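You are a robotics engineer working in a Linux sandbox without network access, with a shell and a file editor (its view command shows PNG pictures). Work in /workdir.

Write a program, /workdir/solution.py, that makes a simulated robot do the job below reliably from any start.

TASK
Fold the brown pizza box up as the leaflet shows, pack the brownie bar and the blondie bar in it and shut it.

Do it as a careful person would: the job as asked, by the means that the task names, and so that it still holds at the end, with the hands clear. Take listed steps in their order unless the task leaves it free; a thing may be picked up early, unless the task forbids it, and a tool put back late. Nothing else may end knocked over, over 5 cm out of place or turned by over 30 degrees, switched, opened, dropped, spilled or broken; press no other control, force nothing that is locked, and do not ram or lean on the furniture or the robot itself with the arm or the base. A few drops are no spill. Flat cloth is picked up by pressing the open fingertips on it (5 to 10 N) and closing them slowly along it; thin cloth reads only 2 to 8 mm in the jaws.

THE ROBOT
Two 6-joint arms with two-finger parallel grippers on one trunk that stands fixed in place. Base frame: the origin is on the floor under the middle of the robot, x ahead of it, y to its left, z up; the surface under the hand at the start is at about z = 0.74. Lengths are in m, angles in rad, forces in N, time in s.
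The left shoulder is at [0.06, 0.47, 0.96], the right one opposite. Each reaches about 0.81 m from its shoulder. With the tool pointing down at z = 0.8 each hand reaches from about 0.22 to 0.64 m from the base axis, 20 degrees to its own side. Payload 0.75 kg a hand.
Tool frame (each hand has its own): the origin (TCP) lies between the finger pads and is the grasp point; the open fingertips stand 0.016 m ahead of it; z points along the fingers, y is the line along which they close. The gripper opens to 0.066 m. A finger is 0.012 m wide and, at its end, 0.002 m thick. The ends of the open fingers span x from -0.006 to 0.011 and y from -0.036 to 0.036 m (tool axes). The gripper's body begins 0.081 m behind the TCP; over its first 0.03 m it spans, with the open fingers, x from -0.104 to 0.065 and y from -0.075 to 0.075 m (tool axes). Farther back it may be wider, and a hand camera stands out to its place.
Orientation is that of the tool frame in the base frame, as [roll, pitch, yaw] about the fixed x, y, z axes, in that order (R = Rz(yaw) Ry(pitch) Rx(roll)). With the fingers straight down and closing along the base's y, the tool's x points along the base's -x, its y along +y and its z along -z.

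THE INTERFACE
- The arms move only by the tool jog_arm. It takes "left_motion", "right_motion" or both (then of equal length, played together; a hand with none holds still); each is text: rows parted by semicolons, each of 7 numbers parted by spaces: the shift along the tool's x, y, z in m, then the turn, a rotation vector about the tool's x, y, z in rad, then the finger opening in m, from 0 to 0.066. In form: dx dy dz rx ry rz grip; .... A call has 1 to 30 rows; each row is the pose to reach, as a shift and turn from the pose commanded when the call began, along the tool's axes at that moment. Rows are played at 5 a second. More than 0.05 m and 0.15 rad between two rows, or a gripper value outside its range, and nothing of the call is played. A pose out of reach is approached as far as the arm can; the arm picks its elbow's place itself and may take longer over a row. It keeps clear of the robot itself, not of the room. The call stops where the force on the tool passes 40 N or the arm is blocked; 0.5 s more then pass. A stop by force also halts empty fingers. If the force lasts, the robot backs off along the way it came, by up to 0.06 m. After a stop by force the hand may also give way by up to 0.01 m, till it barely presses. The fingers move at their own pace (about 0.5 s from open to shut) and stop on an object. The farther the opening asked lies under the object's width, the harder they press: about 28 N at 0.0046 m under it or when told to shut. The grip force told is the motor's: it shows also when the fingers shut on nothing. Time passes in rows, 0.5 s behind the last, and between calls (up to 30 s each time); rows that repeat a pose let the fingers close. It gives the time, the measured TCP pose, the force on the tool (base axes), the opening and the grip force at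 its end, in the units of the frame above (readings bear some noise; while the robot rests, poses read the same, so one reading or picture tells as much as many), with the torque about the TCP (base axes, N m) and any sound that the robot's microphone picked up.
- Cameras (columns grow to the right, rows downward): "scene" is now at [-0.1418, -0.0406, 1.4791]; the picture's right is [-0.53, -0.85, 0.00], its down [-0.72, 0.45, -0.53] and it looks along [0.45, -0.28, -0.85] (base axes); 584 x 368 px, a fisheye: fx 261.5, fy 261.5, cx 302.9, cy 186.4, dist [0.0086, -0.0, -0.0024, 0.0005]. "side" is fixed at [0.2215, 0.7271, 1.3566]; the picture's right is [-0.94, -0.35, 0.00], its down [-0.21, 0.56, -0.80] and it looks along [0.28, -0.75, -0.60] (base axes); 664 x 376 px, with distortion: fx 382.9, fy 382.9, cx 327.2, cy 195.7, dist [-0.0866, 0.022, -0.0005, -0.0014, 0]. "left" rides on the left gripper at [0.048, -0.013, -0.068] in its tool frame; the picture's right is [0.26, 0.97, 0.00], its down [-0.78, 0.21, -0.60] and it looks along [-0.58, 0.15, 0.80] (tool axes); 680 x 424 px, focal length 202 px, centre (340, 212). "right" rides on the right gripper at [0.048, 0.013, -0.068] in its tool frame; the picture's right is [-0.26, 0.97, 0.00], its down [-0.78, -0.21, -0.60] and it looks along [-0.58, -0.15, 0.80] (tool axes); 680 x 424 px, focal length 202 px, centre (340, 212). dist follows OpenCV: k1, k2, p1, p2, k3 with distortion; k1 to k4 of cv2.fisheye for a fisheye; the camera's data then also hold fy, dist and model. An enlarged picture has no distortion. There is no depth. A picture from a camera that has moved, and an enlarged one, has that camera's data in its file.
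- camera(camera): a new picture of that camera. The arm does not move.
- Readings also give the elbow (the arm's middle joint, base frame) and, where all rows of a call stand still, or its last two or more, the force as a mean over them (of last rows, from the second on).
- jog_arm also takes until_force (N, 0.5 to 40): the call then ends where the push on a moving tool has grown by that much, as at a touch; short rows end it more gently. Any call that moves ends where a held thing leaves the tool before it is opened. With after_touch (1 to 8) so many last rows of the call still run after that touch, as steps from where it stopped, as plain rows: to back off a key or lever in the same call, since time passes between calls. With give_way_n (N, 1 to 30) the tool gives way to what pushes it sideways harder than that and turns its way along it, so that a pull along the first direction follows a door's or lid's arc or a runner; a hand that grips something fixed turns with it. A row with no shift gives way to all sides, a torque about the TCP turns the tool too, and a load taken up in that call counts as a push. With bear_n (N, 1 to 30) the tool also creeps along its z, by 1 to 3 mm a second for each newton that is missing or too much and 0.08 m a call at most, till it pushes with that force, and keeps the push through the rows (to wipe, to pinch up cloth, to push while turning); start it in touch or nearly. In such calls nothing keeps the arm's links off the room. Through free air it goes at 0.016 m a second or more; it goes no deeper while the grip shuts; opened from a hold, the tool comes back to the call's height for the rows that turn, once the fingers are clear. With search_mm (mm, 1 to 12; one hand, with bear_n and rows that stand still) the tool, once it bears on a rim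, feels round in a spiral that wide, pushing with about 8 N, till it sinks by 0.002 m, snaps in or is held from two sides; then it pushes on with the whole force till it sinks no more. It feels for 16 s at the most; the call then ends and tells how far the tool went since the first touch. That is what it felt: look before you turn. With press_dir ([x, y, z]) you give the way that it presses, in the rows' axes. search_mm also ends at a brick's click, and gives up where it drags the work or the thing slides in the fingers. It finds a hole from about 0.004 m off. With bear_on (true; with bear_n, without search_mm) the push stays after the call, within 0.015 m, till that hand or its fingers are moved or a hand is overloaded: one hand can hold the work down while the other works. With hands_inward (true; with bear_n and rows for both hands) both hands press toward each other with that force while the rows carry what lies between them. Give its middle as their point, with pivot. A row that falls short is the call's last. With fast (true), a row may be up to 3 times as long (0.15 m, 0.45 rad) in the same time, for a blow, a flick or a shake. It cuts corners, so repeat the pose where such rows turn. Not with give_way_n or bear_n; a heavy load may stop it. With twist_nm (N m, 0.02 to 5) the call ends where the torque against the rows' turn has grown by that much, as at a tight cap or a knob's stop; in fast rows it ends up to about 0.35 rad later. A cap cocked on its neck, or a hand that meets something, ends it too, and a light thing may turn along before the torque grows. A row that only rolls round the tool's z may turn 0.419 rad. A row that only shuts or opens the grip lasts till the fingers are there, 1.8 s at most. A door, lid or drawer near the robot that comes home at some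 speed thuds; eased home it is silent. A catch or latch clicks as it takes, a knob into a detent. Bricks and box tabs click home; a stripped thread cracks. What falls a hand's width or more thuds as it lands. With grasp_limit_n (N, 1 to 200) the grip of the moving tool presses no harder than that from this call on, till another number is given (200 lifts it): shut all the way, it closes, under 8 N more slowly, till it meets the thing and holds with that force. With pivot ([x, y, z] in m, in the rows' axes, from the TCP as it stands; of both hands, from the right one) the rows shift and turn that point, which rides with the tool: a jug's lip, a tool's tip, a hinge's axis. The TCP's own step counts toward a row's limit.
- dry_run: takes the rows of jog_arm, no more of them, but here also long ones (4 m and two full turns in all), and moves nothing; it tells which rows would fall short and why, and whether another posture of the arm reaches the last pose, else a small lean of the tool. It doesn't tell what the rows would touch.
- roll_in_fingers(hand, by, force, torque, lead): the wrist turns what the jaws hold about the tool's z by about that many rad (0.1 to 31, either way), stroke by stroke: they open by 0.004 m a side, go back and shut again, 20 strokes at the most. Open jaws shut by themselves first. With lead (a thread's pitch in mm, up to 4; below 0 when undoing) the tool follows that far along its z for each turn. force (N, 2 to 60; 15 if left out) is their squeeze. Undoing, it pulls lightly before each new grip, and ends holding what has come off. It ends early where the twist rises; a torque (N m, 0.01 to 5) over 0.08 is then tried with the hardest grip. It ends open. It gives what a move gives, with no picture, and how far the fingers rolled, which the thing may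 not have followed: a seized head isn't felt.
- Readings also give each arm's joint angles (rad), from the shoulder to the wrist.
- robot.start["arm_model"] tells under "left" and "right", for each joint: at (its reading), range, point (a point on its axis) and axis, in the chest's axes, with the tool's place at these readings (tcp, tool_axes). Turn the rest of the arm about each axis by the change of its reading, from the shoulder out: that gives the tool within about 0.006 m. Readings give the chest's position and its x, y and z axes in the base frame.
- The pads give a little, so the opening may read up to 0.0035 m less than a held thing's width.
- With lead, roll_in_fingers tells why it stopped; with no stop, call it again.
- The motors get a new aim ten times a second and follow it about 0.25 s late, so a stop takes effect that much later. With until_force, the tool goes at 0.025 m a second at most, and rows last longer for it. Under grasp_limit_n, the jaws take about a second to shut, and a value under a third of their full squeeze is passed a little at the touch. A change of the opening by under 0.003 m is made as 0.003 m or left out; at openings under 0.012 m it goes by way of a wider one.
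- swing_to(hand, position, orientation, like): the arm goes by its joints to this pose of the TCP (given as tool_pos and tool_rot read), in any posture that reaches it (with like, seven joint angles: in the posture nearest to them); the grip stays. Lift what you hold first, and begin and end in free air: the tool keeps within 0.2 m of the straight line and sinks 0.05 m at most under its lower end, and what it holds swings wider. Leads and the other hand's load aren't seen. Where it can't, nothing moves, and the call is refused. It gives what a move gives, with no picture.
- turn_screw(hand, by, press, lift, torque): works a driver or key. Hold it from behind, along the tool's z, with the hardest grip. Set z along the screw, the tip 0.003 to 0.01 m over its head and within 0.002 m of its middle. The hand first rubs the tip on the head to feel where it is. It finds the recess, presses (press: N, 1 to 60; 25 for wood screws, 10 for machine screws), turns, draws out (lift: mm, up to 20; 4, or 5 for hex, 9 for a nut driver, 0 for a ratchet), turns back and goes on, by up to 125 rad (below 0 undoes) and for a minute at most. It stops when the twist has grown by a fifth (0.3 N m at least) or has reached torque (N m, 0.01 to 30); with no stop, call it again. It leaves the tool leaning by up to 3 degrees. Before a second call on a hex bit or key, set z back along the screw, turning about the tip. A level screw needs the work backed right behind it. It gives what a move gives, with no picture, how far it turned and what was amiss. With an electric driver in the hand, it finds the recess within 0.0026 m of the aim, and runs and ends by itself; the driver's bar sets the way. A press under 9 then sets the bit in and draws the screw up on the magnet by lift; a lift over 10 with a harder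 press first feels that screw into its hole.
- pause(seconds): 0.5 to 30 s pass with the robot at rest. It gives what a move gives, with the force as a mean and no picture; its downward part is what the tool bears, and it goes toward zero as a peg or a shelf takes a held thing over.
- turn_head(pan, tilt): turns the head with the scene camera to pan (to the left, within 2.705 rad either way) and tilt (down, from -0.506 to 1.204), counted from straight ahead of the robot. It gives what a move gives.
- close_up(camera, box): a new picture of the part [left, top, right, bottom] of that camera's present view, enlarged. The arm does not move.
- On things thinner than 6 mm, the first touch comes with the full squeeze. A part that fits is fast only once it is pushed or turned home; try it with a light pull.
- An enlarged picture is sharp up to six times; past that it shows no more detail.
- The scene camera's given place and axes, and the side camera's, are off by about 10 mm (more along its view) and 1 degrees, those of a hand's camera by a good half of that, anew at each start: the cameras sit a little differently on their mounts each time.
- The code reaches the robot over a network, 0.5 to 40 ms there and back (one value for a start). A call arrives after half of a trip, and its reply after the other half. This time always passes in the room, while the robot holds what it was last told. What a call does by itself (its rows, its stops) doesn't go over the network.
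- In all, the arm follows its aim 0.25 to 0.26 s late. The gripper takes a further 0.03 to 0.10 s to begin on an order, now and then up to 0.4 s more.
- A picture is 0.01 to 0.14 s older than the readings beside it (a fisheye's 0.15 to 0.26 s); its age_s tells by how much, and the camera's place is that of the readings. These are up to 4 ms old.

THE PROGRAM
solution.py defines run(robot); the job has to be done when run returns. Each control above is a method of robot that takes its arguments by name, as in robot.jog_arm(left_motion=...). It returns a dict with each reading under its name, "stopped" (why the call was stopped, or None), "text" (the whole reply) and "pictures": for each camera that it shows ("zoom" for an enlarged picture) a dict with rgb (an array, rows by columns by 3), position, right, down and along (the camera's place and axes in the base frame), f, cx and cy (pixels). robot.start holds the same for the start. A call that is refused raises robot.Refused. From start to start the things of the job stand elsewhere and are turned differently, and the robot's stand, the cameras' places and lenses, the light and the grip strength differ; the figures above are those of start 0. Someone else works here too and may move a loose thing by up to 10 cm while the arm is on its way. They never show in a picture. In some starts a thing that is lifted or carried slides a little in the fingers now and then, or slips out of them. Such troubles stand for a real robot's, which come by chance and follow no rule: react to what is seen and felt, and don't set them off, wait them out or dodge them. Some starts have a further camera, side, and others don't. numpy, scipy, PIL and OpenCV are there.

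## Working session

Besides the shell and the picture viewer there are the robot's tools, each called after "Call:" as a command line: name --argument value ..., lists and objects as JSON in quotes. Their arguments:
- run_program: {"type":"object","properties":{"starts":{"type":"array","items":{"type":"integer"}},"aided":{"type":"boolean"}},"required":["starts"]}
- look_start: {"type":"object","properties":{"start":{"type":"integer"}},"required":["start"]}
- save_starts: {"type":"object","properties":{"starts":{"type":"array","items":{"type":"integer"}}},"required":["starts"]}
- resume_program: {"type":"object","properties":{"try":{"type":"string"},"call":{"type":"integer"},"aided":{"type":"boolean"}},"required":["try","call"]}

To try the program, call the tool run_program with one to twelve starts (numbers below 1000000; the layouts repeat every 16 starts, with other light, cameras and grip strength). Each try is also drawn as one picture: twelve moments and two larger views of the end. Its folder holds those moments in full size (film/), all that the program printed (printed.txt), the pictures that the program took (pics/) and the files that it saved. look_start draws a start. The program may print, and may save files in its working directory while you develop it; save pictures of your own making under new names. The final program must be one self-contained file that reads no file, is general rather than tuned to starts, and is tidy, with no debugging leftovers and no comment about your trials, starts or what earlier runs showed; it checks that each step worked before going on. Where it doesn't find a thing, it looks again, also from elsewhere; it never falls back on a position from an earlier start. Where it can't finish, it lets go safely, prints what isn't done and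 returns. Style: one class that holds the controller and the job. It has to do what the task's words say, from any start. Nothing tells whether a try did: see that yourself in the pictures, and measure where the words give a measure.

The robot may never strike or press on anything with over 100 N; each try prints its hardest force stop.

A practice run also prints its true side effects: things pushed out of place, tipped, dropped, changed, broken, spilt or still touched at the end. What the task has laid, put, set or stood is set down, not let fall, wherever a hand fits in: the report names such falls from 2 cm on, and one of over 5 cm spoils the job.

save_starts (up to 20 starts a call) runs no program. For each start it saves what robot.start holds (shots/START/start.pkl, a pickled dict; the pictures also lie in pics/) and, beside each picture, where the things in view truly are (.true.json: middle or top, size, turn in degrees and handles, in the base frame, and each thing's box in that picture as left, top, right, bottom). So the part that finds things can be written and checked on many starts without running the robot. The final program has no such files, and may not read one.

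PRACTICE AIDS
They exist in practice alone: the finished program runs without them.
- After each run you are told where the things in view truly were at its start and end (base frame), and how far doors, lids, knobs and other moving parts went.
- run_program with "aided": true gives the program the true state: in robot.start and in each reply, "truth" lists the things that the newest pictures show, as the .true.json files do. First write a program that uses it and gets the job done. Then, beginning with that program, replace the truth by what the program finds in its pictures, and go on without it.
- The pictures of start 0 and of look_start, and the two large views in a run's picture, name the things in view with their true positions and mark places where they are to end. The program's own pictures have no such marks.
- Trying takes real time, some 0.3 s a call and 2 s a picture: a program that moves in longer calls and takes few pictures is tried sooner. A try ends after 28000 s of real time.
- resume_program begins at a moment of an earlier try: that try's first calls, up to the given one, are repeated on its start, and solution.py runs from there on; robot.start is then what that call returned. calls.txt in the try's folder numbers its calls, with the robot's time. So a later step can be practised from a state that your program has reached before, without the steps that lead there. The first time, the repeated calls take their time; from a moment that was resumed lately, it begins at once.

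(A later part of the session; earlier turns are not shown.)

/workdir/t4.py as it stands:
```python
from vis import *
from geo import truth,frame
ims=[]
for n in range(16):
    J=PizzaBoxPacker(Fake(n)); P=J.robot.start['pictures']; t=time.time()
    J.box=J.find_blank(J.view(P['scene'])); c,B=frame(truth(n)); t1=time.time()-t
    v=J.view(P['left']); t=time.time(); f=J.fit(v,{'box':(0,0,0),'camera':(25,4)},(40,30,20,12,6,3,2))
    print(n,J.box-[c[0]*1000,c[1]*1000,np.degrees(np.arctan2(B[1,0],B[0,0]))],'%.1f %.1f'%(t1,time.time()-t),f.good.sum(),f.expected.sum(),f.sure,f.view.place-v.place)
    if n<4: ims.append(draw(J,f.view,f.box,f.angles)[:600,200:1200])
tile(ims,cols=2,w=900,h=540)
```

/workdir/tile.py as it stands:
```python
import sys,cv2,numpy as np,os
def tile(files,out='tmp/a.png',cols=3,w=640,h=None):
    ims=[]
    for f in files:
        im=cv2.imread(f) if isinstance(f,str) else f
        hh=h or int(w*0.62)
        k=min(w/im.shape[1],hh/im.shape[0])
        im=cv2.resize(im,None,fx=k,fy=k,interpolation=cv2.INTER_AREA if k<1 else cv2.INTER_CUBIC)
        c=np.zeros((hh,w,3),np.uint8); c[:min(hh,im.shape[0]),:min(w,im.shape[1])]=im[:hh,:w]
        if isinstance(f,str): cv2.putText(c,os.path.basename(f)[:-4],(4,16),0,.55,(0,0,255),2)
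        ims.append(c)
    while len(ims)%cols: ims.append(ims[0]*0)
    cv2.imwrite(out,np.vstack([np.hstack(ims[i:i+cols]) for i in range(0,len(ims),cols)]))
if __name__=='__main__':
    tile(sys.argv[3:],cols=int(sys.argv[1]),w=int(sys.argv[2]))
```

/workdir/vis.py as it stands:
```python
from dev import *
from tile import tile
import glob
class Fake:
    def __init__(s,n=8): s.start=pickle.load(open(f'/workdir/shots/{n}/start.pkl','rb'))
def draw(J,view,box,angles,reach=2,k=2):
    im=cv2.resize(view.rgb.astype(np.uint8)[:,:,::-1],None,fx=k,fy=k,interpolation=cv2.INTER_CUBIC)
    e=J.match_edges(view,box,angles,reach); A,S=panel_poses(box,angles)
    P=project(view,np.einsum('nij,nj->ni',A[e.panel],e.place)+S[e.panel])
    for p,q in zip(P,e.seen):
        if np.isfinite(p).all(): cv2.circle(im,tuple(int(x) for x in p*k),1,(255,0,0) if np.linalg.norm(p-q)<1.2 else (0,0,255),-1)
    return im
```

```bash
cd /workdir && ls && wc -l job.py dev.py vis.py t4.py mock.py
```

```text
__pycache__
dev.py
fing.py
flat0.py
geo.py
job.py
kin0.py
lib0.py
lib1.py
mock.py
mont.py
pics
runs
shots
solution.py
start0
t1.py
t2.py
t3.py
t4.py
tile.py
tmp
top.py
vis.py
  742 job.py
   54 dev.py
   12 vis.py
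   10 t4.py
   32 mock.py
  850 total
```

```bash
cd /workdir && cat job.py
```

```text
"""Folds a flat pizza box, packs two bars into it and shuts it.

Lengths are in mm and fold angles in degrees. The box's frame has its origin under the middle of
the floor panel, u across the blank (away from the robot), v toward the lid and z up.
"""
from types import SimpleNamespace

import cv2
import numpy as np
from scipy.ndimage import gaussian_filter1d, map_coordinates
from scipy.optimize import least_squares
from scipy.spatial.transform import Rotation

U, V, Z = np.eye(3)
NONE = np.zeros(3)
TABLE = 740.0

# The arms: joint ranges, and how the soft joints sag, stick and yield.
JOINT_LOW = np.array([-3.05, -1.81, 0.035, -3.05, -1.83, -3.05])
JOINT_HIGH = np.array([3.05, 1.22, 3.1, 3.05, 2.2, 3.05])
JOINT_SAG = np.array([0, 17, 11, 0, 2, 0]) * 1e-3
JOINT_STICK = np.array([6, 14, 8, 5, 5, 6]) * 1e-3
JOINT_STIFFNESS = np.array([75.0, 250, 240, 70, 90, 30])
FLANGE = np.array([[0.0, 0, 1], [0, 1, 0], [-1, 0, 0]])
OPEN = 66.0
TIP = np.array([1.5, 0, 16])

# The blank: panel -> (parent, outline). The outline's first and last corners lie on its hinge.
CARD = 1.8
PANELS = {
    'floor': (None, [(-91, -94.6), (91, -94.6), (91, 94.6), (-91, 94.6)]),
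    'front': ('floor', [(-91, -94.6), (-91, -146.6), (91, -146.6), (91, -94.6)]),
    'top': ('front', [(-88.5, -146.6), (-88.5, -151.3), (88.5, -151.3), (88.5, -146.6)]),
    'inner': ('top', [(-88.5, -151.3), (-85.5, -202.3), (-67, -202.3), (-66, -204.5), (-33, -204.5),
                      (-32, -202.3), (32, -202.3), (33, -204.5), (66, -204.5), (67, -202.3),
                      (85.5, -202.3), (88.5, -151.3)]),
    'back': ('floor', [(91, 94.6), (91, 146.7), (-91, 146.7), (-91, 94.6)]),
    'lid': ('back', [(87.6, 146.7), (87.6, 329.3), (-87.6, 329.3), (-87.6, 146.7)]),
    'flap': ('lid', [(83.5, 329.3), (71.5, 374.3), (-71.5, 374.3), (-83.5, 329.3)]),
    'far side': ('floor', [(91, -92.1), (143, -92.1), (143, 92.1), (91, 92.1)]),
    'far front ear': ('far side', [(93, -92.1), (93, -152.5), (131.5, -152.5), (141.5, -133), (141.5, -92.1)]),
    'far back ear': ('far side', [(141.5, 92.1), (141.5, 130), (131.5, 149), (93, 149), (93, 92.1)]),
    'far wing': ('lid', [(87.6, 151.5), (96, 153), (106, 159.5), (114, 168), (122, 181), (132.5, 201),
                         (132.5, 307.3), (87.6, 325)]),
}
PANELS.update({name.replace('far', 'near'): (parent.replace('far', 'near'), [(-u, v) for u, v in outline[::-1]])
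               for name, (parent, outline) in PANELS.items() if 'far' in name})
SIDES = {'near': -1, 'far': 1}


class Unfinished(Exception):
    """A step of the job could not be done."""


def sin(degrees):
    return np.sin(np.radians(degrees))


def cos(degrees):
    return np.cos(np.radians(degrees))


def unit(vector):
    return vector / np.linalg.norm(vector, axis=-1, keepdims=True)


def spin(vector):
    """The rotation matrix of a rotation vector."""
    return cv2.Rodrigues(np.asarray(vector, float))[0]


def turn(axis, degrees):
    return spin(axis * np.radians(degrees))


def spin_of(matrix):
    return Rotation.from_matrix(matrix).as_rotvec()


def tool_axes(fingers, closing):
    """The tool's axes with the fingers along one direction, closing as nearly as may be along another."""
    z = unit(np.asarray(fingers, float))
    y = unit(closing - z * (z @ closing))
    return np.column_stack([np.cross(y, z), y, z])


def forward(joints, sign):
    """The TCP, the tool's axes and the TCP's Jacobian (m per rad) of the arm on that side."""
    point, axes, hinges = np.array([60, 470.0 * sign, 960]), np.eye(3), []
    links = ((-sign * Z, NONE), (V, (60, 0, 300)), (V, (300, 0, 0)), (-sign * U, NONE), (V, NONE),
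             (-sign * U, (199.7, 0, 0)))
    for angle, (axis, link) in zip(joints - [0, 0, np.pi / 2, 0, 0, 0], links):
        hinges.append((axes @ axis, point))
        axes = axes @ spin(axis * angle)
        point = point + axes @ link
    directions, places = np.array(hinges).transpose(1, 0, 2)
    return point, axes @ FLANGE, np.cross(directions, point - places).T / 1000


def inverse(point, axes, sign, near):
    """The joint angles, nearest to the given ones, that put the tool there."""
    wrist = point - axes[:, 2] * 199.7 - [60, 470 * sign, 960]
    reach, upper, kink = np.linalg.norm(wrist), np.hypot(60, 300), np.arctan2(60, 300)
    if reach > upper + 298:
        raise Unfinished(f'a pose is out of reach {reach:.0f}')
    waist = -sign * np.arctan2(wrist[1], wrist[0])
    shoulder = np.arccos(wrist[2] / reach) - np.arccos((upper ** 2 + reach ** 2 - 9e4) / (2 * upper * reach)) - kink
    elbow = np.pi - np.arccos((upper ** 2 + 9e4 - reach ** 2) / (600 * upper)) + kink
    rest = (spin(-sign * waist * Z) @ spin((shoulder + elbow - np.pi / 2) * V)).T @ axes @ FLANGE.T
    postures = [np.array([waist, shoulder, elbow, -sign * np.arctan2(k * rest[1, 0], -k * rest[2, 0]),
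                          k * np.arccos(np.clip(rest[0, 0], -1, 1)), -sign * np.arctan2(k * rest[0, 1], k * rest[0, 2])])
                for k in (1, -1)]
    return min(postures, key=lambda joints: abs(joints - near).sum())


def project(view, points):
    """Pixel places of points given in the base frame; NaN behind the camera."""
    x, y, z = np.moveaxis((points - view.place) @ view.axes, -1, 0)
    z = np.where(z > 5, z, np.nan)
    x, y = x / z, y / z
    if view.fisheye is not None:
        radius = np.hypot(x, y) + 1e-9
        angle = np.arctan(radius)
        scale = angle * np.polyval([*view.fisheye[::-1], 1], angle ** 2) / radius
        x, y = x * scale, y * scale
    return np.stack([x, y], -1) * view.focal + view.centre


def sample(image, pixels):
    """A one-channel picture's values at pixel places; 0 outside it."""
    pixels = np.nan_to_num(pixels, nan=-9.0) - 0.5
    return map_coordinates(image, [pixels[..., 1], pixels[..., 0]], order=1)


def panel_poses(box, angles):
    """The rotations and the shifts that carry the panels from the flat blank to the base frame."""
    poses = {'floor': (turn(Z, box[2]), np.array([box[0], box[1], TABLE]))}
    for name, (parent, outline) in PANELS.items():
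        if parent:
            first, last = (np.array([*outline[k], CARD / 2]) for k in (0, -1))
            fold = turn(unit(first - last), angles.get(name, 0))
            axes, shift = poses[parent]
            poses[name] = axes @ fold, axes @ (first - fold @ first) + shift
    return [np.array(part) for part in zip(*poses.values())]


def blank_map():
    """The number of the panel at each place of the flat blank, at half a mm a cell; 0 beside it."""
    cells = np.zeros((1600, 800), np.uint8)
    for number, (_, outline) in enumerate(PANELS.values(), 1):
        cv2.fillPoly(cells, [np.int32((np.array(outline) + (200, 400)) * 32 - 8)], number, shift=4)
    return cells


def blank_edges():
    """Points along the blank's cuts and creases: panel number, place, direction and whether a crease."""
    rows = []
    for number, (name, (parent, outline)) in enumerate(PANELS.items()):
        hinges = [np.array([line[0], line[-1]]) for owner, line in PANELS.values() if owner == name]
        corners = np.array(outline, float)
        for k, (first, last) in enumerate(zip(corners, np.roll(corners, -1, 0))):
            count = int(np.linalg.norm(last - first) / 5)
            for part in (np.arange(count) + 1) / (count + 1):
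                place = first + (last - first) * part
                if not any((place > hinge.min(0) - 3).all() and (place < hinge.max(0) + 3).all() for hinge in hinges):
                    rows.append((number, *place, CARD / 2, *unit(last - first), 0, parent and k == len(corners) - 1))
    rows = np.array(rows, float)
    return SimpleNamespace(panel=rows[:, 0].astype(int), place=rows[:, 1:4], along=rows[:, 4:7], crease=rows[:, 7] > 0)


BLANK, EDGES = blank_map(), blank_edges()
PARENTS = np.array([list(PANELS).index(parent or name) for name, (parent, _) in PANELS.items()])


def blank_panel(places):
    """The panel's number (from 1) at places of the flat blank."""
    cells = np.clip(np.nan_to_num((places[..., :2] + (200, 400)) * 2), 0, (799, 1599)).astype(int)
    return BLANK[cells[..., 1], cells[..., 0]]


def first_panel(poses, eye, points):
    """Which panel the rays from the eye through points meet first (-1: none), and how far behind them."""
    rays, lengths = unit(points - eye), np.linalg.norm(points - eye, axis=-1)
    panel, depth = np.full(len(points), -1), np.full(len(points), np.inf)
    for number, (axes, shift) in enumerate(zip(*poses)):
        start, ways = (eye - shift) @ axes, rays @ axes
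        far = (CARD / 2 - start[2]) / np.where(abs(ways[:, 2]) > 1e-6, ways[:, 2], 1e-6)
        hit = (far > 0) & (far < depth) & (blank_panel(start + ways * far[:, None]) == number + 1)
        panel[hit], depth[hit] = number, far[hit]
    return panel, depth - lengths


def peaks(scores, offsets, floor):
    """For each row of scores, where its best lies and whether that is a clear inner peak."""
    best = scores.argmax(1)
    return offsets[best], (scores.max(1) > floor) & (best > 0) & (best < len(offsets) - 1)


def across(pixels, ahead, seen):
    """The distances of seen places from the lines through pixels and the pixels ahead of them."""
    way, gap = unit(ahead - pixels), seen - pixels
    return np.nan_to_num(gap[:, 0] * way[:, 1] - gap[:, 1] * way[:, 0])


class PizzaBoxPacker:
    """Drives both arms through the whole job."""

    def __init__(self, robot):
        self.robot = robot
        self.reading = robot.start
        self.box = np.zeros(3)
        self.angles = {name: 0.0 for name in PANELS if name != 'floor'}
        self.left, self.right = self.arms = [self.new_arm('left', 1), self.new_arm('right', -1)]

    # ------------------------------------------------------------------ arms

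    def new_arm(self, name, sign):
        arm = SimpleNamespace(name=name, sign=sign, offsets=np.zeros(6), mount=np.zeros(6), way=np.zeros(6),
                              force=NONE, grip=1000 * self.reading[name + '_grip_width'], rows=[])
        arm.aim = self.joints(arm)
        arm.sent = arm.aim - JOINT_SAG
        return arm

    def other(self, arm):
        return self.left if arm is self.right else self.right

    def call(self, control, **arguments):
        reply = getattr(self.robot, control)(**arguments)
        if 'left_tool_pos' in reply:
            self.reading = reply
        return reply

    def joints(self, arm):
        """The joint angles as read, refined by the finer reading of the tool's pose."""
        axes = Rotation.from_euler('xyz', self.reading[arm.name + '_tool_rot']).as_matrix()
        coarse = np.delete(self.reading[arm.name + '_joint angles'], 2)
        return inverse(1000 * np.array(self.reading[arm.name + '_tool_pos']), axes, arm.sign, coarse)

    def box_frame(self, box=None):
        x, y, yaw = self.box if box is None else box
        return np.array([x, y, TABLE]), turn(Z, yaw)

    def pose(self, arm, tip=NONE, joints=None):
        """Where a point of the tool is, and the tool's axes, in the box's frame."""
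        point, axes, _ = forward((self.joints(arm) if joints is None else joints) + arm.offsets, arm.sign)
        origin, frame = self.box_frame()
        return (point + axes @ tip - origin) @ frame, frame.T @ axes

    def solve(self, arm, point, axes, near=None):
        origin, frame = self.box_frame()
        near = arm.aim if near is None else near
        joints = inverse(origin + frame @ point, frame @ axes, arm.sign, near + arm.offsets) - arm.offsets
        if (joints < JOINT_LOW).any() or (joints > JOINT_HIGH).any():
            raise Unfinished(f'a pose is beyond the joints {joints}')
        return joints

    def queue(self, arm, joints, grip, force):
        """Adds a row whose command makes up for the joints' sag and friction and adds a push."""
        arm.way = np.clip(arm.way + (joints - arm.aim) / 0.002, -1, 1)
        arm.aim, arm.grip, arm.force = joints, grip, force
        torque = forward(joints, arm.sign)[2].T @ self.box_frame()[1] @ force
        arm.rows.append((joints - JOINT_SAG + JOINT_STICK * arm.way + torque / JOINT_STIFFNESS, grip))

    def line(self, arm, point=None, axes=None, tip=TIP, grip=None, force=NONE, step=20.0, rows=1):
        """Queues a straight move of a point of the tool; what is left out stays as it is."""
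        start, start_axes = self.pose(arm, tip, arm.aim)
        start_grip, start_force = arm.grip, arm.force
        shift = NONE if point is None else point - start
        twist = NONE if axes is None else spin_of(start_axes.T @ axes)
        widen = 0 if grip is None else grip - start_grip
        rows = int(np.ceil(max(rows, np.linalg.norm(shift) / step, np.linalg.norm(twist) / 0.08,
                               np.linalg.norm(force - start_force) / 4)))
        for part in np.arange(1, rows + 1) / rows:
            now = start_axes @ spin(twist * part)
            self.queue(arm, self.solve(arm, start + shift * part - now @ tip, now), start_grip + widen * part,
                       start_force + (force - start_force) * part)

    def swing(self, arm, point, axes, tip=TIP, grip=None):
        """Queues a move by the joints through free air."""
        start = arm.aim
        goal = self.solve(arm, point - axes @ tip, axes, near=np.array([0, 0, 0, 0, 1.5, 0]))
        places = [forward(start + (goal - start) * part, arm.sign) for part in np.linspace(0, 1, 6)]
        effort = max(max(np.linalg.norm(b[0] - a[0]) / 28, np.linalg.norm(spin_of(a[1].T @ b[1])) / 0.09)
                     for a, b in zip(places, places[1:]))
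        rows = int(5 * effort) + 1
        for part in np.arange(1, rows + 1) / rows:
            self.queue(arm, start + (goal - start) * part, arm.grip if grip is None else grip, NONE)

    def play(self, **options):
        """Plays the queued rows of both arms together; returns whether they ran to their end."""
        while any(arm.rows for arm in self.arms):
            moving = [arm for arm in self.arms if arm.rows]
            count = min(30, max(len(arm.rows) for arm in moving))
            motions = {}
            for arm in moving:
                rows, arm.rows = (arm.rows + arm.rows[-1:] * count)[:count], arm.rows[count:]
                start, start_axes, _ = forward(arm.sent, arm.sign)
                texts = []
                for arm.sent, grip in rows:
                    point, axes, _ = forward(arm.sent, arm.sign)
                    row = (*(point - start) @ start_axes / 1000, *spin_of(start_axes.T @ axes),
                           np.clip(grip, 0, OPEN) / 1000)
                    texts.append(' '.join(f'{value:.6f}' for value in row))
                motions[arm.name + '_motion'] = '; '.join(texts)
            if self.call('jog_arm', **motions, **options)['stopped']:
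                for arm in moving:
                    arm.aim, arm.rows, arm.force, arm.way = self.joints(arm), [], NONE, np.zeros(6)
                    arm.sent = arm.aim - JOINT_SAG
                return False
< truncated lines 310-454 >
...(np.arange(0, 1000, 4.0), np.arange(-700, 800, 4.0))
        pixels = project(view, np.dstack([x, y, np.full_like(x, TABLE + height)]))
        return np.dstack([sample(view.rgb[..., k], pixels) for k in range(3)])

    def table_colours(self, top):
        """How light and how brown and red each cell is, against the bare table."""
        bright = top[top[..., 2] > np.percentile(top[100:280, 50:170, 2], 60)]
        red, green, blue = np.moveaxis((top + 3) / np.median(bright, 0), -1, 0)
        return red, np.log(red / blue), np.log(red / green)

    def find_blank(self, view):
        """The place and turn at which the flat blank best covers what is brown in a view."""
        light, brown, _ = self.table_colours(self.top_view(view))
        evidence = np.float32(np.clip((brown - 0.25) * 6, -1, 1) * (light > 0.4))
        grid = np.dstack(np.meshgrid(*[np.arange(-400, 401, 4.0)] * 2))
        padded = cv2.copyMakeBorder(evidence, *[100] * 4, cv2.BORDER_CONSTANT)
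        found = []
        for yaw in range(-90, 91, 2):
            shape = np.float32(blank_panel(grid @ turn(Z, yaw)[:2, :2]) > 0)
            _, score, _, (column, row) = cv2.minMaxLoc(cv2.matchTemplate(padded, shape, cv2.TM_CCORR))
            found.append((score / shape.sum(), 4.0 * column, 4.0 * row - 700, yaw))
        score, *box = max(found)
        return np.array(box) if score > 0.3 else None

    def finger_outline(self):
        """Points on the open fingertips' outline in the tool's frame, their directions and their side."""
        rows = []
        for side in (-1, 1):
            near, far = np.array([6.17, OPEN / 2, 16]), np.array([-3.26, OPEN / 2, 16])
            outer, back = np.array([0.206, 0.435, -1]), np.array([-0.377, 0.11, -1])
            for first, last, count in ((near + 2.9 * V + 28 * outer, near + 2.9 * V + 1.5 * outer, 14),
                                       (near - 1.4 * U, far + 1.4 * U, 8), (far + 1.5 * back, far + 40 * back, 14)):
                rows += [(*place * (1, side, 1), *unit(last - first) * (1, side, 1), side)
                         for place in np.linspace(first, last, count)]
        rows = np.array(rows)
        return rows[:, :3], rows[:, 3:6], rows[:, 6:]

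    def find_fingers(self, arm, views):
        """Finds the fingertips in a hand's pictures; returns their miss as a function of the camera's mount."""
        places, along, side = self.finger_outline()
        bright = np.minimum(np.max([view.rgb[..., 0] for view in views], 0), 160)

        def outline(mount, shifts=NONE):
            place, axes = self.camera_mount(arm, mount)
            view = SimpleNamespace(**{**vars(views[0]), 'place': place, 'axes': axes})
            pixels, ahead = project(view, places - shifts), project(view, places + along - shifts)
            return pixels, ahead, unit(ahead - pixels)[..., ::-1] * (-1, 1) * side

        shifts = np.stack(np.meshgrid(*[np.arange(-18, 19, 1.5)] * 3), -1).reshape(-1, 1, 3)
        pixels, _, normals = outline(np.zeros(6), shifts)
        contrast = sample(bright, pixels + 3 * normals) - sample(bright, pixels - 3 * normals)
        mount = np.append(shifts[contrast.sum(1).argmax(), 0], NONE)
        for reach in (5, 3, 2):
            pixels, _, normals = outline(mount)
            offsets = np.arange(-reach - 3, reach + 3.1, 0.25)
            profile = sample(bright, pixels[:, None] + normals[:, None] * offsets[:, None])
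            found, clear = peaks(gaussian_filter1d(profile, 3, axis=1, order=1)[:, 12:-12], offsets[12:-12], 3)
            seen = pixels + normals * found[:, None]

            def misses(mount):
                return across(*outline(mount)[:2], seen)[clear]

            mount = least_squares(lambda mount: np.append(misses(mount), mount[3:] * 50), mount, loss='soft_l1',
                                  f_scale=0.4, x_scale='jac').x
        if np.sum(abs(misses(mount)) < 1) < 40:
            raise Unfinished(f'the {arm.name} camera does not show its fingertips')
        arm.mount, arm.finger_misses = mount, misses

    def calibrate(self, sights):
        """Finds the joints' offsets, the cameras' mounts and the box's place from views of the flat blank."""
        def misses(values):
            origin, frame = self.box_frame(values[24:])
            rows = []
            for arm, (offsets, mount) in zip(self.arms, values[:24].reshape(2, 2, 6)):
                rows += [offsets / 0.035, mount / np.repeat((5, 0.01), 3), arm.finger_misses(mount)]
                for joints, seen_place, seen_axes in sights[arm.name]:
                    place, axes = self.camera_pose(arm, joints, offsets, mount)
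                    rows += [(place + 100 * axes[:, 2] - origin - frame @ (seen_place + 100 * seen_axes[:, 2])) / 0.7,
                             spin_of(axes.T @ frame @ seen_axes) / 0.003]
            return np.concatenate(rows)

        start = np.concatenate([part for arm in self.arms for part in (arm.offsets, arm.mount)] + [self.box])
        result = least_squares(misses, start, loss='soft_l1', f_scale=1.5, x_scale='jac', max_nfev=12)
        for arm, (offsets, mount) in zip(self.arms, result.x[:24].reshape(2, 2, 6)):
            arm.offsets, arm.mount = offsets, mount
        self.box = result.x[24:]
        return result

    def scene_view(self):
        return self.view(self.call('camera', camera='scene')['pictures']['scene'])

    def survey(self):
        for arm in self.arms:
            arm.grip = OPEN
            self.park(arm)
        self.settle(*self.arms, tries=1)
        self.call('turn_head', pan=0.05, tilt=0.95)
        self.call('pause', seconds=0.5)
        self.box = self.find_blank(self.scene_view())

    def sight_blank(self):
        sights = {}
        for arm in self.arms:
            sights[arm.name], views = [], []
            origin, frame = self.box_frame()
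            home = self.homeward(arm)
            centre = (np.array([390, 20, TABLE]) - origin) @ frame
            for back, aside, height, lean, roll in ((40, 0, 190, 0, 0), (90, 50, 130, 15, 40), (30, -60, 120, 15, -40),
                                                    (120, -30, 110, 30, -20), (0, 40, 100, 25, 10), (130, 0, 120, -5, 0)):
                axes = self.facing(arm, -Z * cos(lean) - home * sin(lean), np.cross(Z, home)) @ turn(Z, roll)
                self.swing(arm, centre + back * home + aside * np.cross(Z, home) + height * Z, axes, grip=OPEN)
                self.settle(arm, tries=1)
                views.append(self.hand_view(arm))
            self.park(arm)
            self.play()
            self.find_fingers(arm, views)
            for view in views:
                view.place, view.axes = self.camera_pose(arm, view.joints, arm.offsets, arm.mount)
                fit = self.fit(view, {'box': (0, 0, 0), 'camera': (25, 4)}, (40, 30, 20, 12, 6, 3, 2))
                self.note(f'{fit.good.sum()} of {fit.expected.sum()}')
                if fit.sure:
                    sights[arm.name].append((view.joints, (fit.view.place - origin) @ frame, frame.T @ fit.view.axes))
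        return sights

    # --------------------------------------------------------------- folding

    def hold(self, arm, u, v, force=25):
        """Presses the floor of the box on the table with shut fingers."""
        axes = self.facing(arm, -Z - 0.55 * arm.sign * V + 0.15 * U, U)
        self.travel(arm, np.array([u, v, 15.0]), axes, grip=0)
        self.settle(arm)
        self.line(arm, np.array([u, v, 4.0]), step=6)
        self.line(arm, force=-force * Z)
        self.play()

    def let_go(self, arm, height=90):
        self.line(arm, rows=2)
        self.rise(arm, height)

    def hook(self, arm, inward, lean):
        """Tool axes and fingertip corner for catching an edge with the inside of the outer finger."""
        along = np.cross(Z, inward)
        along = along * np.sign(along @ self.homeward(arm))
        skew = unit(inward + 0.18 * along)
        fingers = unit(-Z * cos(lean) - np.cross(np.cross(skew, along), skew) * sin(lean) + 0.11 * skew)
        axes = self.facing(arm, fingers, unit(skew + 0.11 * Z))
        return axes, np.array([6.2 if axes[2, 0] < 0 else -3.3, -np.sign(axes[:, 1] @ inward) * OPEN / 2, 16])

    def pry(self, arm, edge, inward, radius, angle, lean=20):
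        """Lifts a panel that lies flat by pushing on its edge and rising; tells whether the edge came along."""
        axes, corner = self.hook(arm, inward, lean)
        holder, push = self.other(arm), 14.0
        self.travel(arm, edge - 8 * inward + 12 * Z, axes, corner, OPEN)
        self.settle(arm, tries=1)
        self.line(arm, edge - 8 * inward - Z, tip=corner, step=5)
        self.line(arm, edge + 5 * inward - Z, tip=corner, step=3)
        self.play()
        arm.aim = self.joints(arm)
        start, pressing = self.pose(arm, corner)[0], holder.force
        self.line(arm, force=push * inward - 2 * Z, rows=4)
        self.line(holder, force=pressing - 0.5 * push * inward, rows=4)
        for lifted in (1, 2, 4, 6, 9, 13, *range(17, angle + 1, 4)):
            goal = start + radius * ((1 - cos(lifted)) * inward + sin(lifted) * Z)
            self.line(arm, goal, tip=corner,
                      force=push * (cos(lifted) * inward - sin(lifted) * Z) + min(3, lifted / 8) * Z)
        self.play()
        caught = (self.pose(arm, corner)[0] - goal) @ inward < 15
        self.note('pry', arm, corner, goal)
        self.line(arm, goal + 2 * Z, tip=corner, rows=4)
        self.line(holder, force=pressing, rows=4)
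        self.line(arm, edge - 10 * inward + goal[2] * Z, tip=corner)
        self.play()
        return caught

    def pry_until_up(self, arm, name, edge, inward, radius, angle, lean=20):
        for attempt in range(6):
            if self.pry(arm, edge + np.cross(Z, inward) * 6 * (attempt % 3), inward, radius, angle, lean):
                return
            self.locate(arm)
        raise Unfinished(f'the {name} would not come off the table')

    def fold_side(self, which, arm):
        sign, v = SIDES[which], 40.0 * arm.sign
        inward, hinge = -sign * U, np.array([91.0 * sign, v, CARD / 2])
        self.hold(self.other(arm), -30 * sign, -0.8 * v)
        self.locate(self.other(arm))
        self.pry_until_up(arm, which + ' side', np.array([143.0 * sign, v, 0]), inward, 52, 41, lean=25)
        axes, corner = self.hook(arm, inward, 25)

        def wall(angle, radius):
            return hinge + radius * (sin(angle) * Z - cos(angle) * inward)

        def push(angle):
            return (sin(angle) * inward + cos(angle) * Z) * (0.8 + angle / 65)

        self.line(arm, wall(0, 60) + 2 * Z, tip=corner, step=10)
        self.settle(arm, tries=1)
        self.note('low', arm, corner)
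        for angle in range(15, 85, 7):
            self.line(arm, wall(angle, 52) - Z * min(14, 6 + angle / 4) + inward, tip=corner, force=2 * inward, step=6)
        peak = 148
        for angle in np.linspace(90, peak, 8):
            self.line(arm, wall(angle, 38) - unit(push(angle)), tip=corner, force=push(angle))
        self.play()
        self.note('peak', arm, corner, wall(peak, 38))
        self.line(arm, wall(110, 38), tip=corner)
        self.line(arm, wall(75, 40), tip=corner)
        self.rise(arm, 90)
        self.play()
        self.note('rest', arm, corner)

    def fold_ear(self, arm, which, end, peak):
        """Sweeps an ear round with the inner finger while the outer finger backs the side wall."""
        sign, toward = SIDES[which], arm.sign * V
        inward, hinge = -sign * U, np.array([91.0 * sign, 92.1 * arm.sign, 22])
        axes = self.facing(arm, -Z - 0.36 * toward, U)
        corner = np.array([-3.3, 0, 16])

        def place(angle, backing):
            finger = hinge + 40 * (cos(angle) * toward + sin(angle) * inward)
            finger -= (cos(angle) * inward - sin(angle) * toward) * np.interp(angle, (30, 100), (14, 1))
            grip = np.clip((finger - hinge) @ inward + backing, 0, OPEN)
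            return dict(point=finger - inward * grip / 2, tip=corner, grip=grip)

        self.travel(arm, axes=axes, **place(-15, 0))
        self.settle(arm, tries=1)
        for angle in np.arange(-5, peak, 9):
            self.line(arm, **place(angle, np.interp(angle, (80, 110), (8, 1))))
        self.line(arm, **place(peak, 1), rows=3)
        self.play()
        self.note('ear', arm, corner, place(peak, 1)['point'])
        self.line(arm, **place(100, 8), rows=3)
        self.line(arm, **place(70, 10), rows=2)
        self.rise(arm, 90)
        self.play()
        self.note('rest', arm, corner)

    def raise_front(self):
        arm = self.right
        self.pry_until_up(arm, 'front wall', np.array([0, -202.3, 0]), V, 54, 61, lean=8)
        self.note('pried', arm)
        axes = self.facing(arm, -Z + 0.55 * V, V)
        corner = TIP - V * np.sign(axes[1, 1]) * OPEN / 2
        self.line(arm, np.array([0, -212.0, 30]), axes, corner)
        self.line(arm, np.array([0, -210.0, 4]), tip=corner, step=10)
        self.settle(arm, tries=1)
        self.line(arm, np.array([0, -178.0, 7]), tip=corner, step=8)
        for angle in range(12, 91, 6):
            self.line(arm, np.array([0, -95.5 - 82 * cos(angle), 82 * sin(angle)]), tip=corner, force=V * angle / 70)
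        self.play()
        self.note('front up', arm, corner)
        self.line(arm, np.array([0, -135.0, 75]), tip=corner)
        self.line(arm, np.array([0, -185.0, 75]), tip=corner)
        self.rise(arm, 135)
        self.play()
        self.note('rest', arm, corner)

    def roll_inner_wall(self):
        arm = self.right
        crease = np.array([0, -92.3, 53])

        def place(angle):
            finger = crease + 38 * (sin(angle) * V + cos(angle) * Z)
            press = cos(angle) * V - sin(angle) * Z
            finger -= press * np.interp(angle, (0, 90, 180), (8, 2, 3))
            tilt = np.interp(angle, (90, 150), (15, 0))
            axes = self.facing(arm, sin(tilt) * V - cos(tilt) * Z, V)
            grip = np.clip((finger[1] + 96.5) / cos(tilt), 0, OPEN)
            return dict(point=finger - unit(V * cos(tilt) + Z * sin(tilt)) * grip / 2, axes=axes, grip=grip,
                        force=press * np.interp(angle, (0, 100, 130), (1.5, 2, 0)))

        self.swing(arm, np.array([0, -185.0, 135]), place(0)['axes'], grip=0)
        self.line(arm, np.array([0, -185.0, 60]))
        self.settle(arm, tries=1)
        for angle in range(45, 90, 9):
            self.line(arm, np.array([0, -103 - 88 * cos(angle), 88 * sin(angle)]), force=V)
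        for angle in range(0, 171, 10):
            self.line(arm, **place(angle), rows=2)
            if angle % 30 == 0:
                self.play()
                self.note(f'roll {angle}', arm)
        self.line(arm, np.array([0, -92.5, 12]), grip=0, rows=4)
        self.line(arm, rows=4)
        self.play()
        self.note('pinch', arm)
        self.line(arm, grip=30, rows=3)
        self.rise(arm, 90)
        self.play()
        self.note('rest', arm)
```

```bash
cd /workdir && sed -n 305,458p job.py
```

```text
            if self.call('jog_arm', **motions, **options)['stopped']:
                for arm in moving:
                    arm.aim, arm.rows, arm.force, arm.way = self.joints(arm), [], NONE, np.zeros(6)
                    arm.sent = arm.aim - JOINT_SAG
                return False
        return True

    def settle(self, *arms, tries=2):
        """Plays the rows, which end in free air, and corrects what the arms fell short by."""
        goals = [arm.aim for arm in arms]
        pending = list(zip(arms, goals))
        for _ in range(tries):
            for arm, goal in pending:
                self.queue(arm, goal, arm.grip, NONE)
            self.play()
            for arm, _ in pending:
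                reached = self.joints(arm)
                arm.sent, arm.aim = arm.sent + reached - arm.aim, reached
            pending = [(arm, goal) for arm, goal in pending
                       if np.linalg.norm(self.pose(arm, TIP)[0] - self.pose(arm, TIP, goal)[0]) > 1.5]
            if not pending:
                break

    def facing(self, arm, fingers, closing):
        """Tool axes with the jaws along that line and the camera on the shoulder's side."""
        axes = tool_axes(fingers, closing)
        return axes if axes[:, 0] @ self.homeward(arm) > 0 else axes @ turn(Z, 180)

    def homeward(self, arm):
        """The level direction from the box to an arm's shoulder, in the box's frame."""
        origin, frame = self.box_frame()
        return unit((np.array([60, 470 * arm.sign, TABLE]) - origin) @ frame)

    def rise(self, arm, height):
        point = self.pose(arm, TIP, arm.aim)[0]
        self.line(arm, point + Z * max(0, height - point[2]))

    def travel(self, arm, point, axes, tip=TIP, grip=None, height=90):
        """Queues a move up, over the box and down to a pose."""
        self.rise(arm, height)
        self.swing(arm, point + Z * max(0, height - point[2]), axes, tip, grip)
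        self.line(arm, point, axes, tip)

    def park(self, arm):
        origin, frame = self.box_frame()
        point = (np.array([320, 330 * arm.sign, TABLE + 260]) - origin) @ frame
        self.travel(arm, point, frame.T @ tool_axes(-Z, V), grip=arm.grip, height=130)

    # ---------------------------------------------------------------- seeing

    def camera_pose(self, arm, joints, offsets, mount):
        """A hand camera's place and its axes (right, down, along) in the base frame."""
        point, axes, _ = forward(joints + offsets, arm.sign)
        place, camera = self.camera_mount(arm, mount)
        return point + axes @ place, axes @ camera

    def camera_mount(self, arm, mount):
        axes = tool_axes((-0.5767, 0.153 * arm.sign, 0.8025), np.array([0.2562 * arm.sign, 0.9666, 0]))
        return (np.array([47.5, -12.6 * arm.sign, -68]) + mount[:3],
                spin(mount[3:]) @ np.column_stack([axes[:, 1], -axes[:, 0], axes[:, 2]]))

    def view(self, picture):
        return SimpleNamespace(
            rgb=picture['rgb'].astype(np.float32), place=1000 * np.array(picture['position']),
            axes=np.column_stack([picture['right'], picture['down'], picture['along']]),
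            focal=np.array([picture['f'], picture.get('fy', picture['f'])]),
            centre=np.array([picture['cx'], picture['cy']]),
            fisheye=picture['dist'] if picture.get('model') == 'fisheye' else None)

    def hand_view(self, arm):
        view = self.view(self.call('camera', camera=arm.name)['pictures'][arm.name])
        view.joints = self.joints(arm)
        view.place, view.axes = self.camera_pose(arm, view.joints, arm.offsets, arm.mount)
        return view

    def match_edges(self, view, box, angles, reach):
        """Finds the box's visible edges in a view, each within so many pixels of where it should be."""
        poses = axes, shifts = panel_poses(box, angles)
        own = axes[EDGES.panel]
        points = np.einsum('nij,nj->ni', own, EDGES.place) + shifts[EDGES.panel]
        along = np.einsum('nij,nj->ni', own, EDGES.along)
        rays = points - view.place
        pixel = np.linalg.norm(rays, axis=1, keepdims=True) / view.focal[0]
        sideways = unit(np.cross(rays, along))
        sideways *= np.sign(np.sum(sideways * np.cross(along, own[:, :, 2]), 1, keepdims=True) + 1e-9)
        (inner, inner_gap), (outer, outer_gap) = (first_panel(poses, view.place, points + k * sideways * (2.5 * pixel + 1.2))
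                                                  for k in (-1, 1))
        faces = axes[:, :, 2] * np.sign(np.sum((view.place - shifts) * axes[:, :, 2], 1, keepdims=True))
        level = (outer >= 0) & (np.sum(faces[outer] * faces[EDGES.panel], 1) > cos(10)) & (abs(outer_gap) < 12)
        joined = EDGES.crease & (outer == PARENTS[EDGES.panel])
        usable = (inner == EDGES.panel) & (joined | (outer_gap > -2) & ~level)
        usable &= np.linalg.norm(np.cross(unit(rays), along), axis=1) > 0.3
        outline = own[:, :, 2] * np.sign(np.sum(sideways * own[:, :, 2], 1, keepdims=True))
        skin = CARD / 2 * np.where(joined[:, None], unit(faces[EDGES.panel] + faces[outer] + 1e-9), outline)

        offsets = np.arange(-reach - 4, reach + 4.1, 0.5)
        lines = (points + skin)[:, None] + (sideways * pixel)[:, None] * offsets[:, None]
        pixels = project(view, lines[:, :, None] + along[:, None, None] * np.array([-2, 0, 2])[:, None])
        red, blue = (sample(view.rgb[..., k], pixels) + 4 for k in (0, 2))
        lit = gaussian_filter1d(1.0 * (red.min(2) < 45), 2, axis=1) < 0.02
        light, brown = np.log(red).mean(2), np.log(red / blue).mean(2)
        rim = -gaussian_filter1d(brown, 2, axis=1, order=1) * 16
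        groove = gaussian_filter1d(light, 4, axis=1, order=2) * 200
        shade = abs(gaussian_filter1d(light, 2, axis=1, order=1)) * 30
        scores = np.where((outer < 0)[:, None], rim, np.where(level[:, None], groove, shade)) * lit
        usable &= lit[:, len(offsets) // 2]
        found, clear = peaks(scores[:, 8:-8] * np.exp(-0.5 * (offsets[8:-8] / reach) ** 2), offsets[8:-8], 0.3)
        clear &= usable
        return SimpleNamespace(
            panel=EDGES.panel[clear], along=EDGES.along[clear], expected=np.bincount(EDGES.panel[usable], minlength=len(PANELS)),
            place=(EDGES.place + np.einsum('nji,nj->ni', own, skin))[clear],
            seen=project(view, points + skin + sideways * pixel * found[:, None])[clear])

    def fit(self, view, spreads, reaches):
        """Fits the box to a view. Spreads tell how far the box, the camera and the named folds may be off."""
        folds = [name for name in spreads if name in PANELS]
        spread = np.array([*spreads['box'], *np.repeat(spreads['camera'], 3), *(spreads[name] for name in folds)])

        def state(change):
            change = change * spread
            moved = SimpleNamespace(**{**vars(view), 'place': view.place + change[3:6],
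                                       'axes': spin(np.radians(change[6:9])) @ view.axes})
            return moved, self.box + change[:3], {**self.angles, **{
                name: self.angles[name] + more for name, more in zip(folds, change[9:])}}

        def misses(change):
            moved, box, angles = state(change)
            axes, shifts = (part[edges.panel] for part in panel_poses(box, angles))
            pixels, ahead = (project(moved, np.einsum('nij,nj->ni', axes, places) + shifts)
                             for places in (edges.place, edges.place + edges.along))
            return across(pixels, ahead, edges.seen)

        change = np.zeros(len(spread))
        for reach in reaches:
            edges = self.match_edges(*state(change), reach)
            for scale in (reach / 2, reach / 4):
                miss = misses(change)
                weight = 0.5 / (scale * np.sqrt(1 + (miss / scale) ** 2))
                slopes = np.array([(misses(change + step) - miss) * 100 * weight for step in np.eye(len(spread)) / 100])
                doubt = np.linalg.inv(slopes @ slopes.T + np.eye(len(spread)))
                change = change - doubt @ (slopes @ (miss * weight) + change)
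        moved, box, angles = state(change)
        good = np.bincount(edges.panel[abs(misses(change)) < 1.2], minlength=len(PANELS))
        return SimpleNamespace(view=moved, box=box, angles=angles, good=good, expected=edges.expected,
                               sure=good.sum() > max(50, 0.5 * edges.expected.sum()),
                               doubt=dict(zip(['x', 'y', 'yaw', *range(6), *folds], np.sqrt(np.diag(doubt)) * spread)))

    def top_view(self, view, height=0):
        """The table as seen from above, at 4 mm a cell; rows run along y and columns along x."""
        x, y = np.meshgrid(np.arange(0, 1000, 4.0), np.arange(-700, 800, 4.0))
        pixels = project(view, np.dstack([x, y, np.full_like(x, TABLE + height)]))
        return np.dstack([sample(view.rgb[..., k], pixels) for k in range(3)])

    def table_colours(self, top):
```

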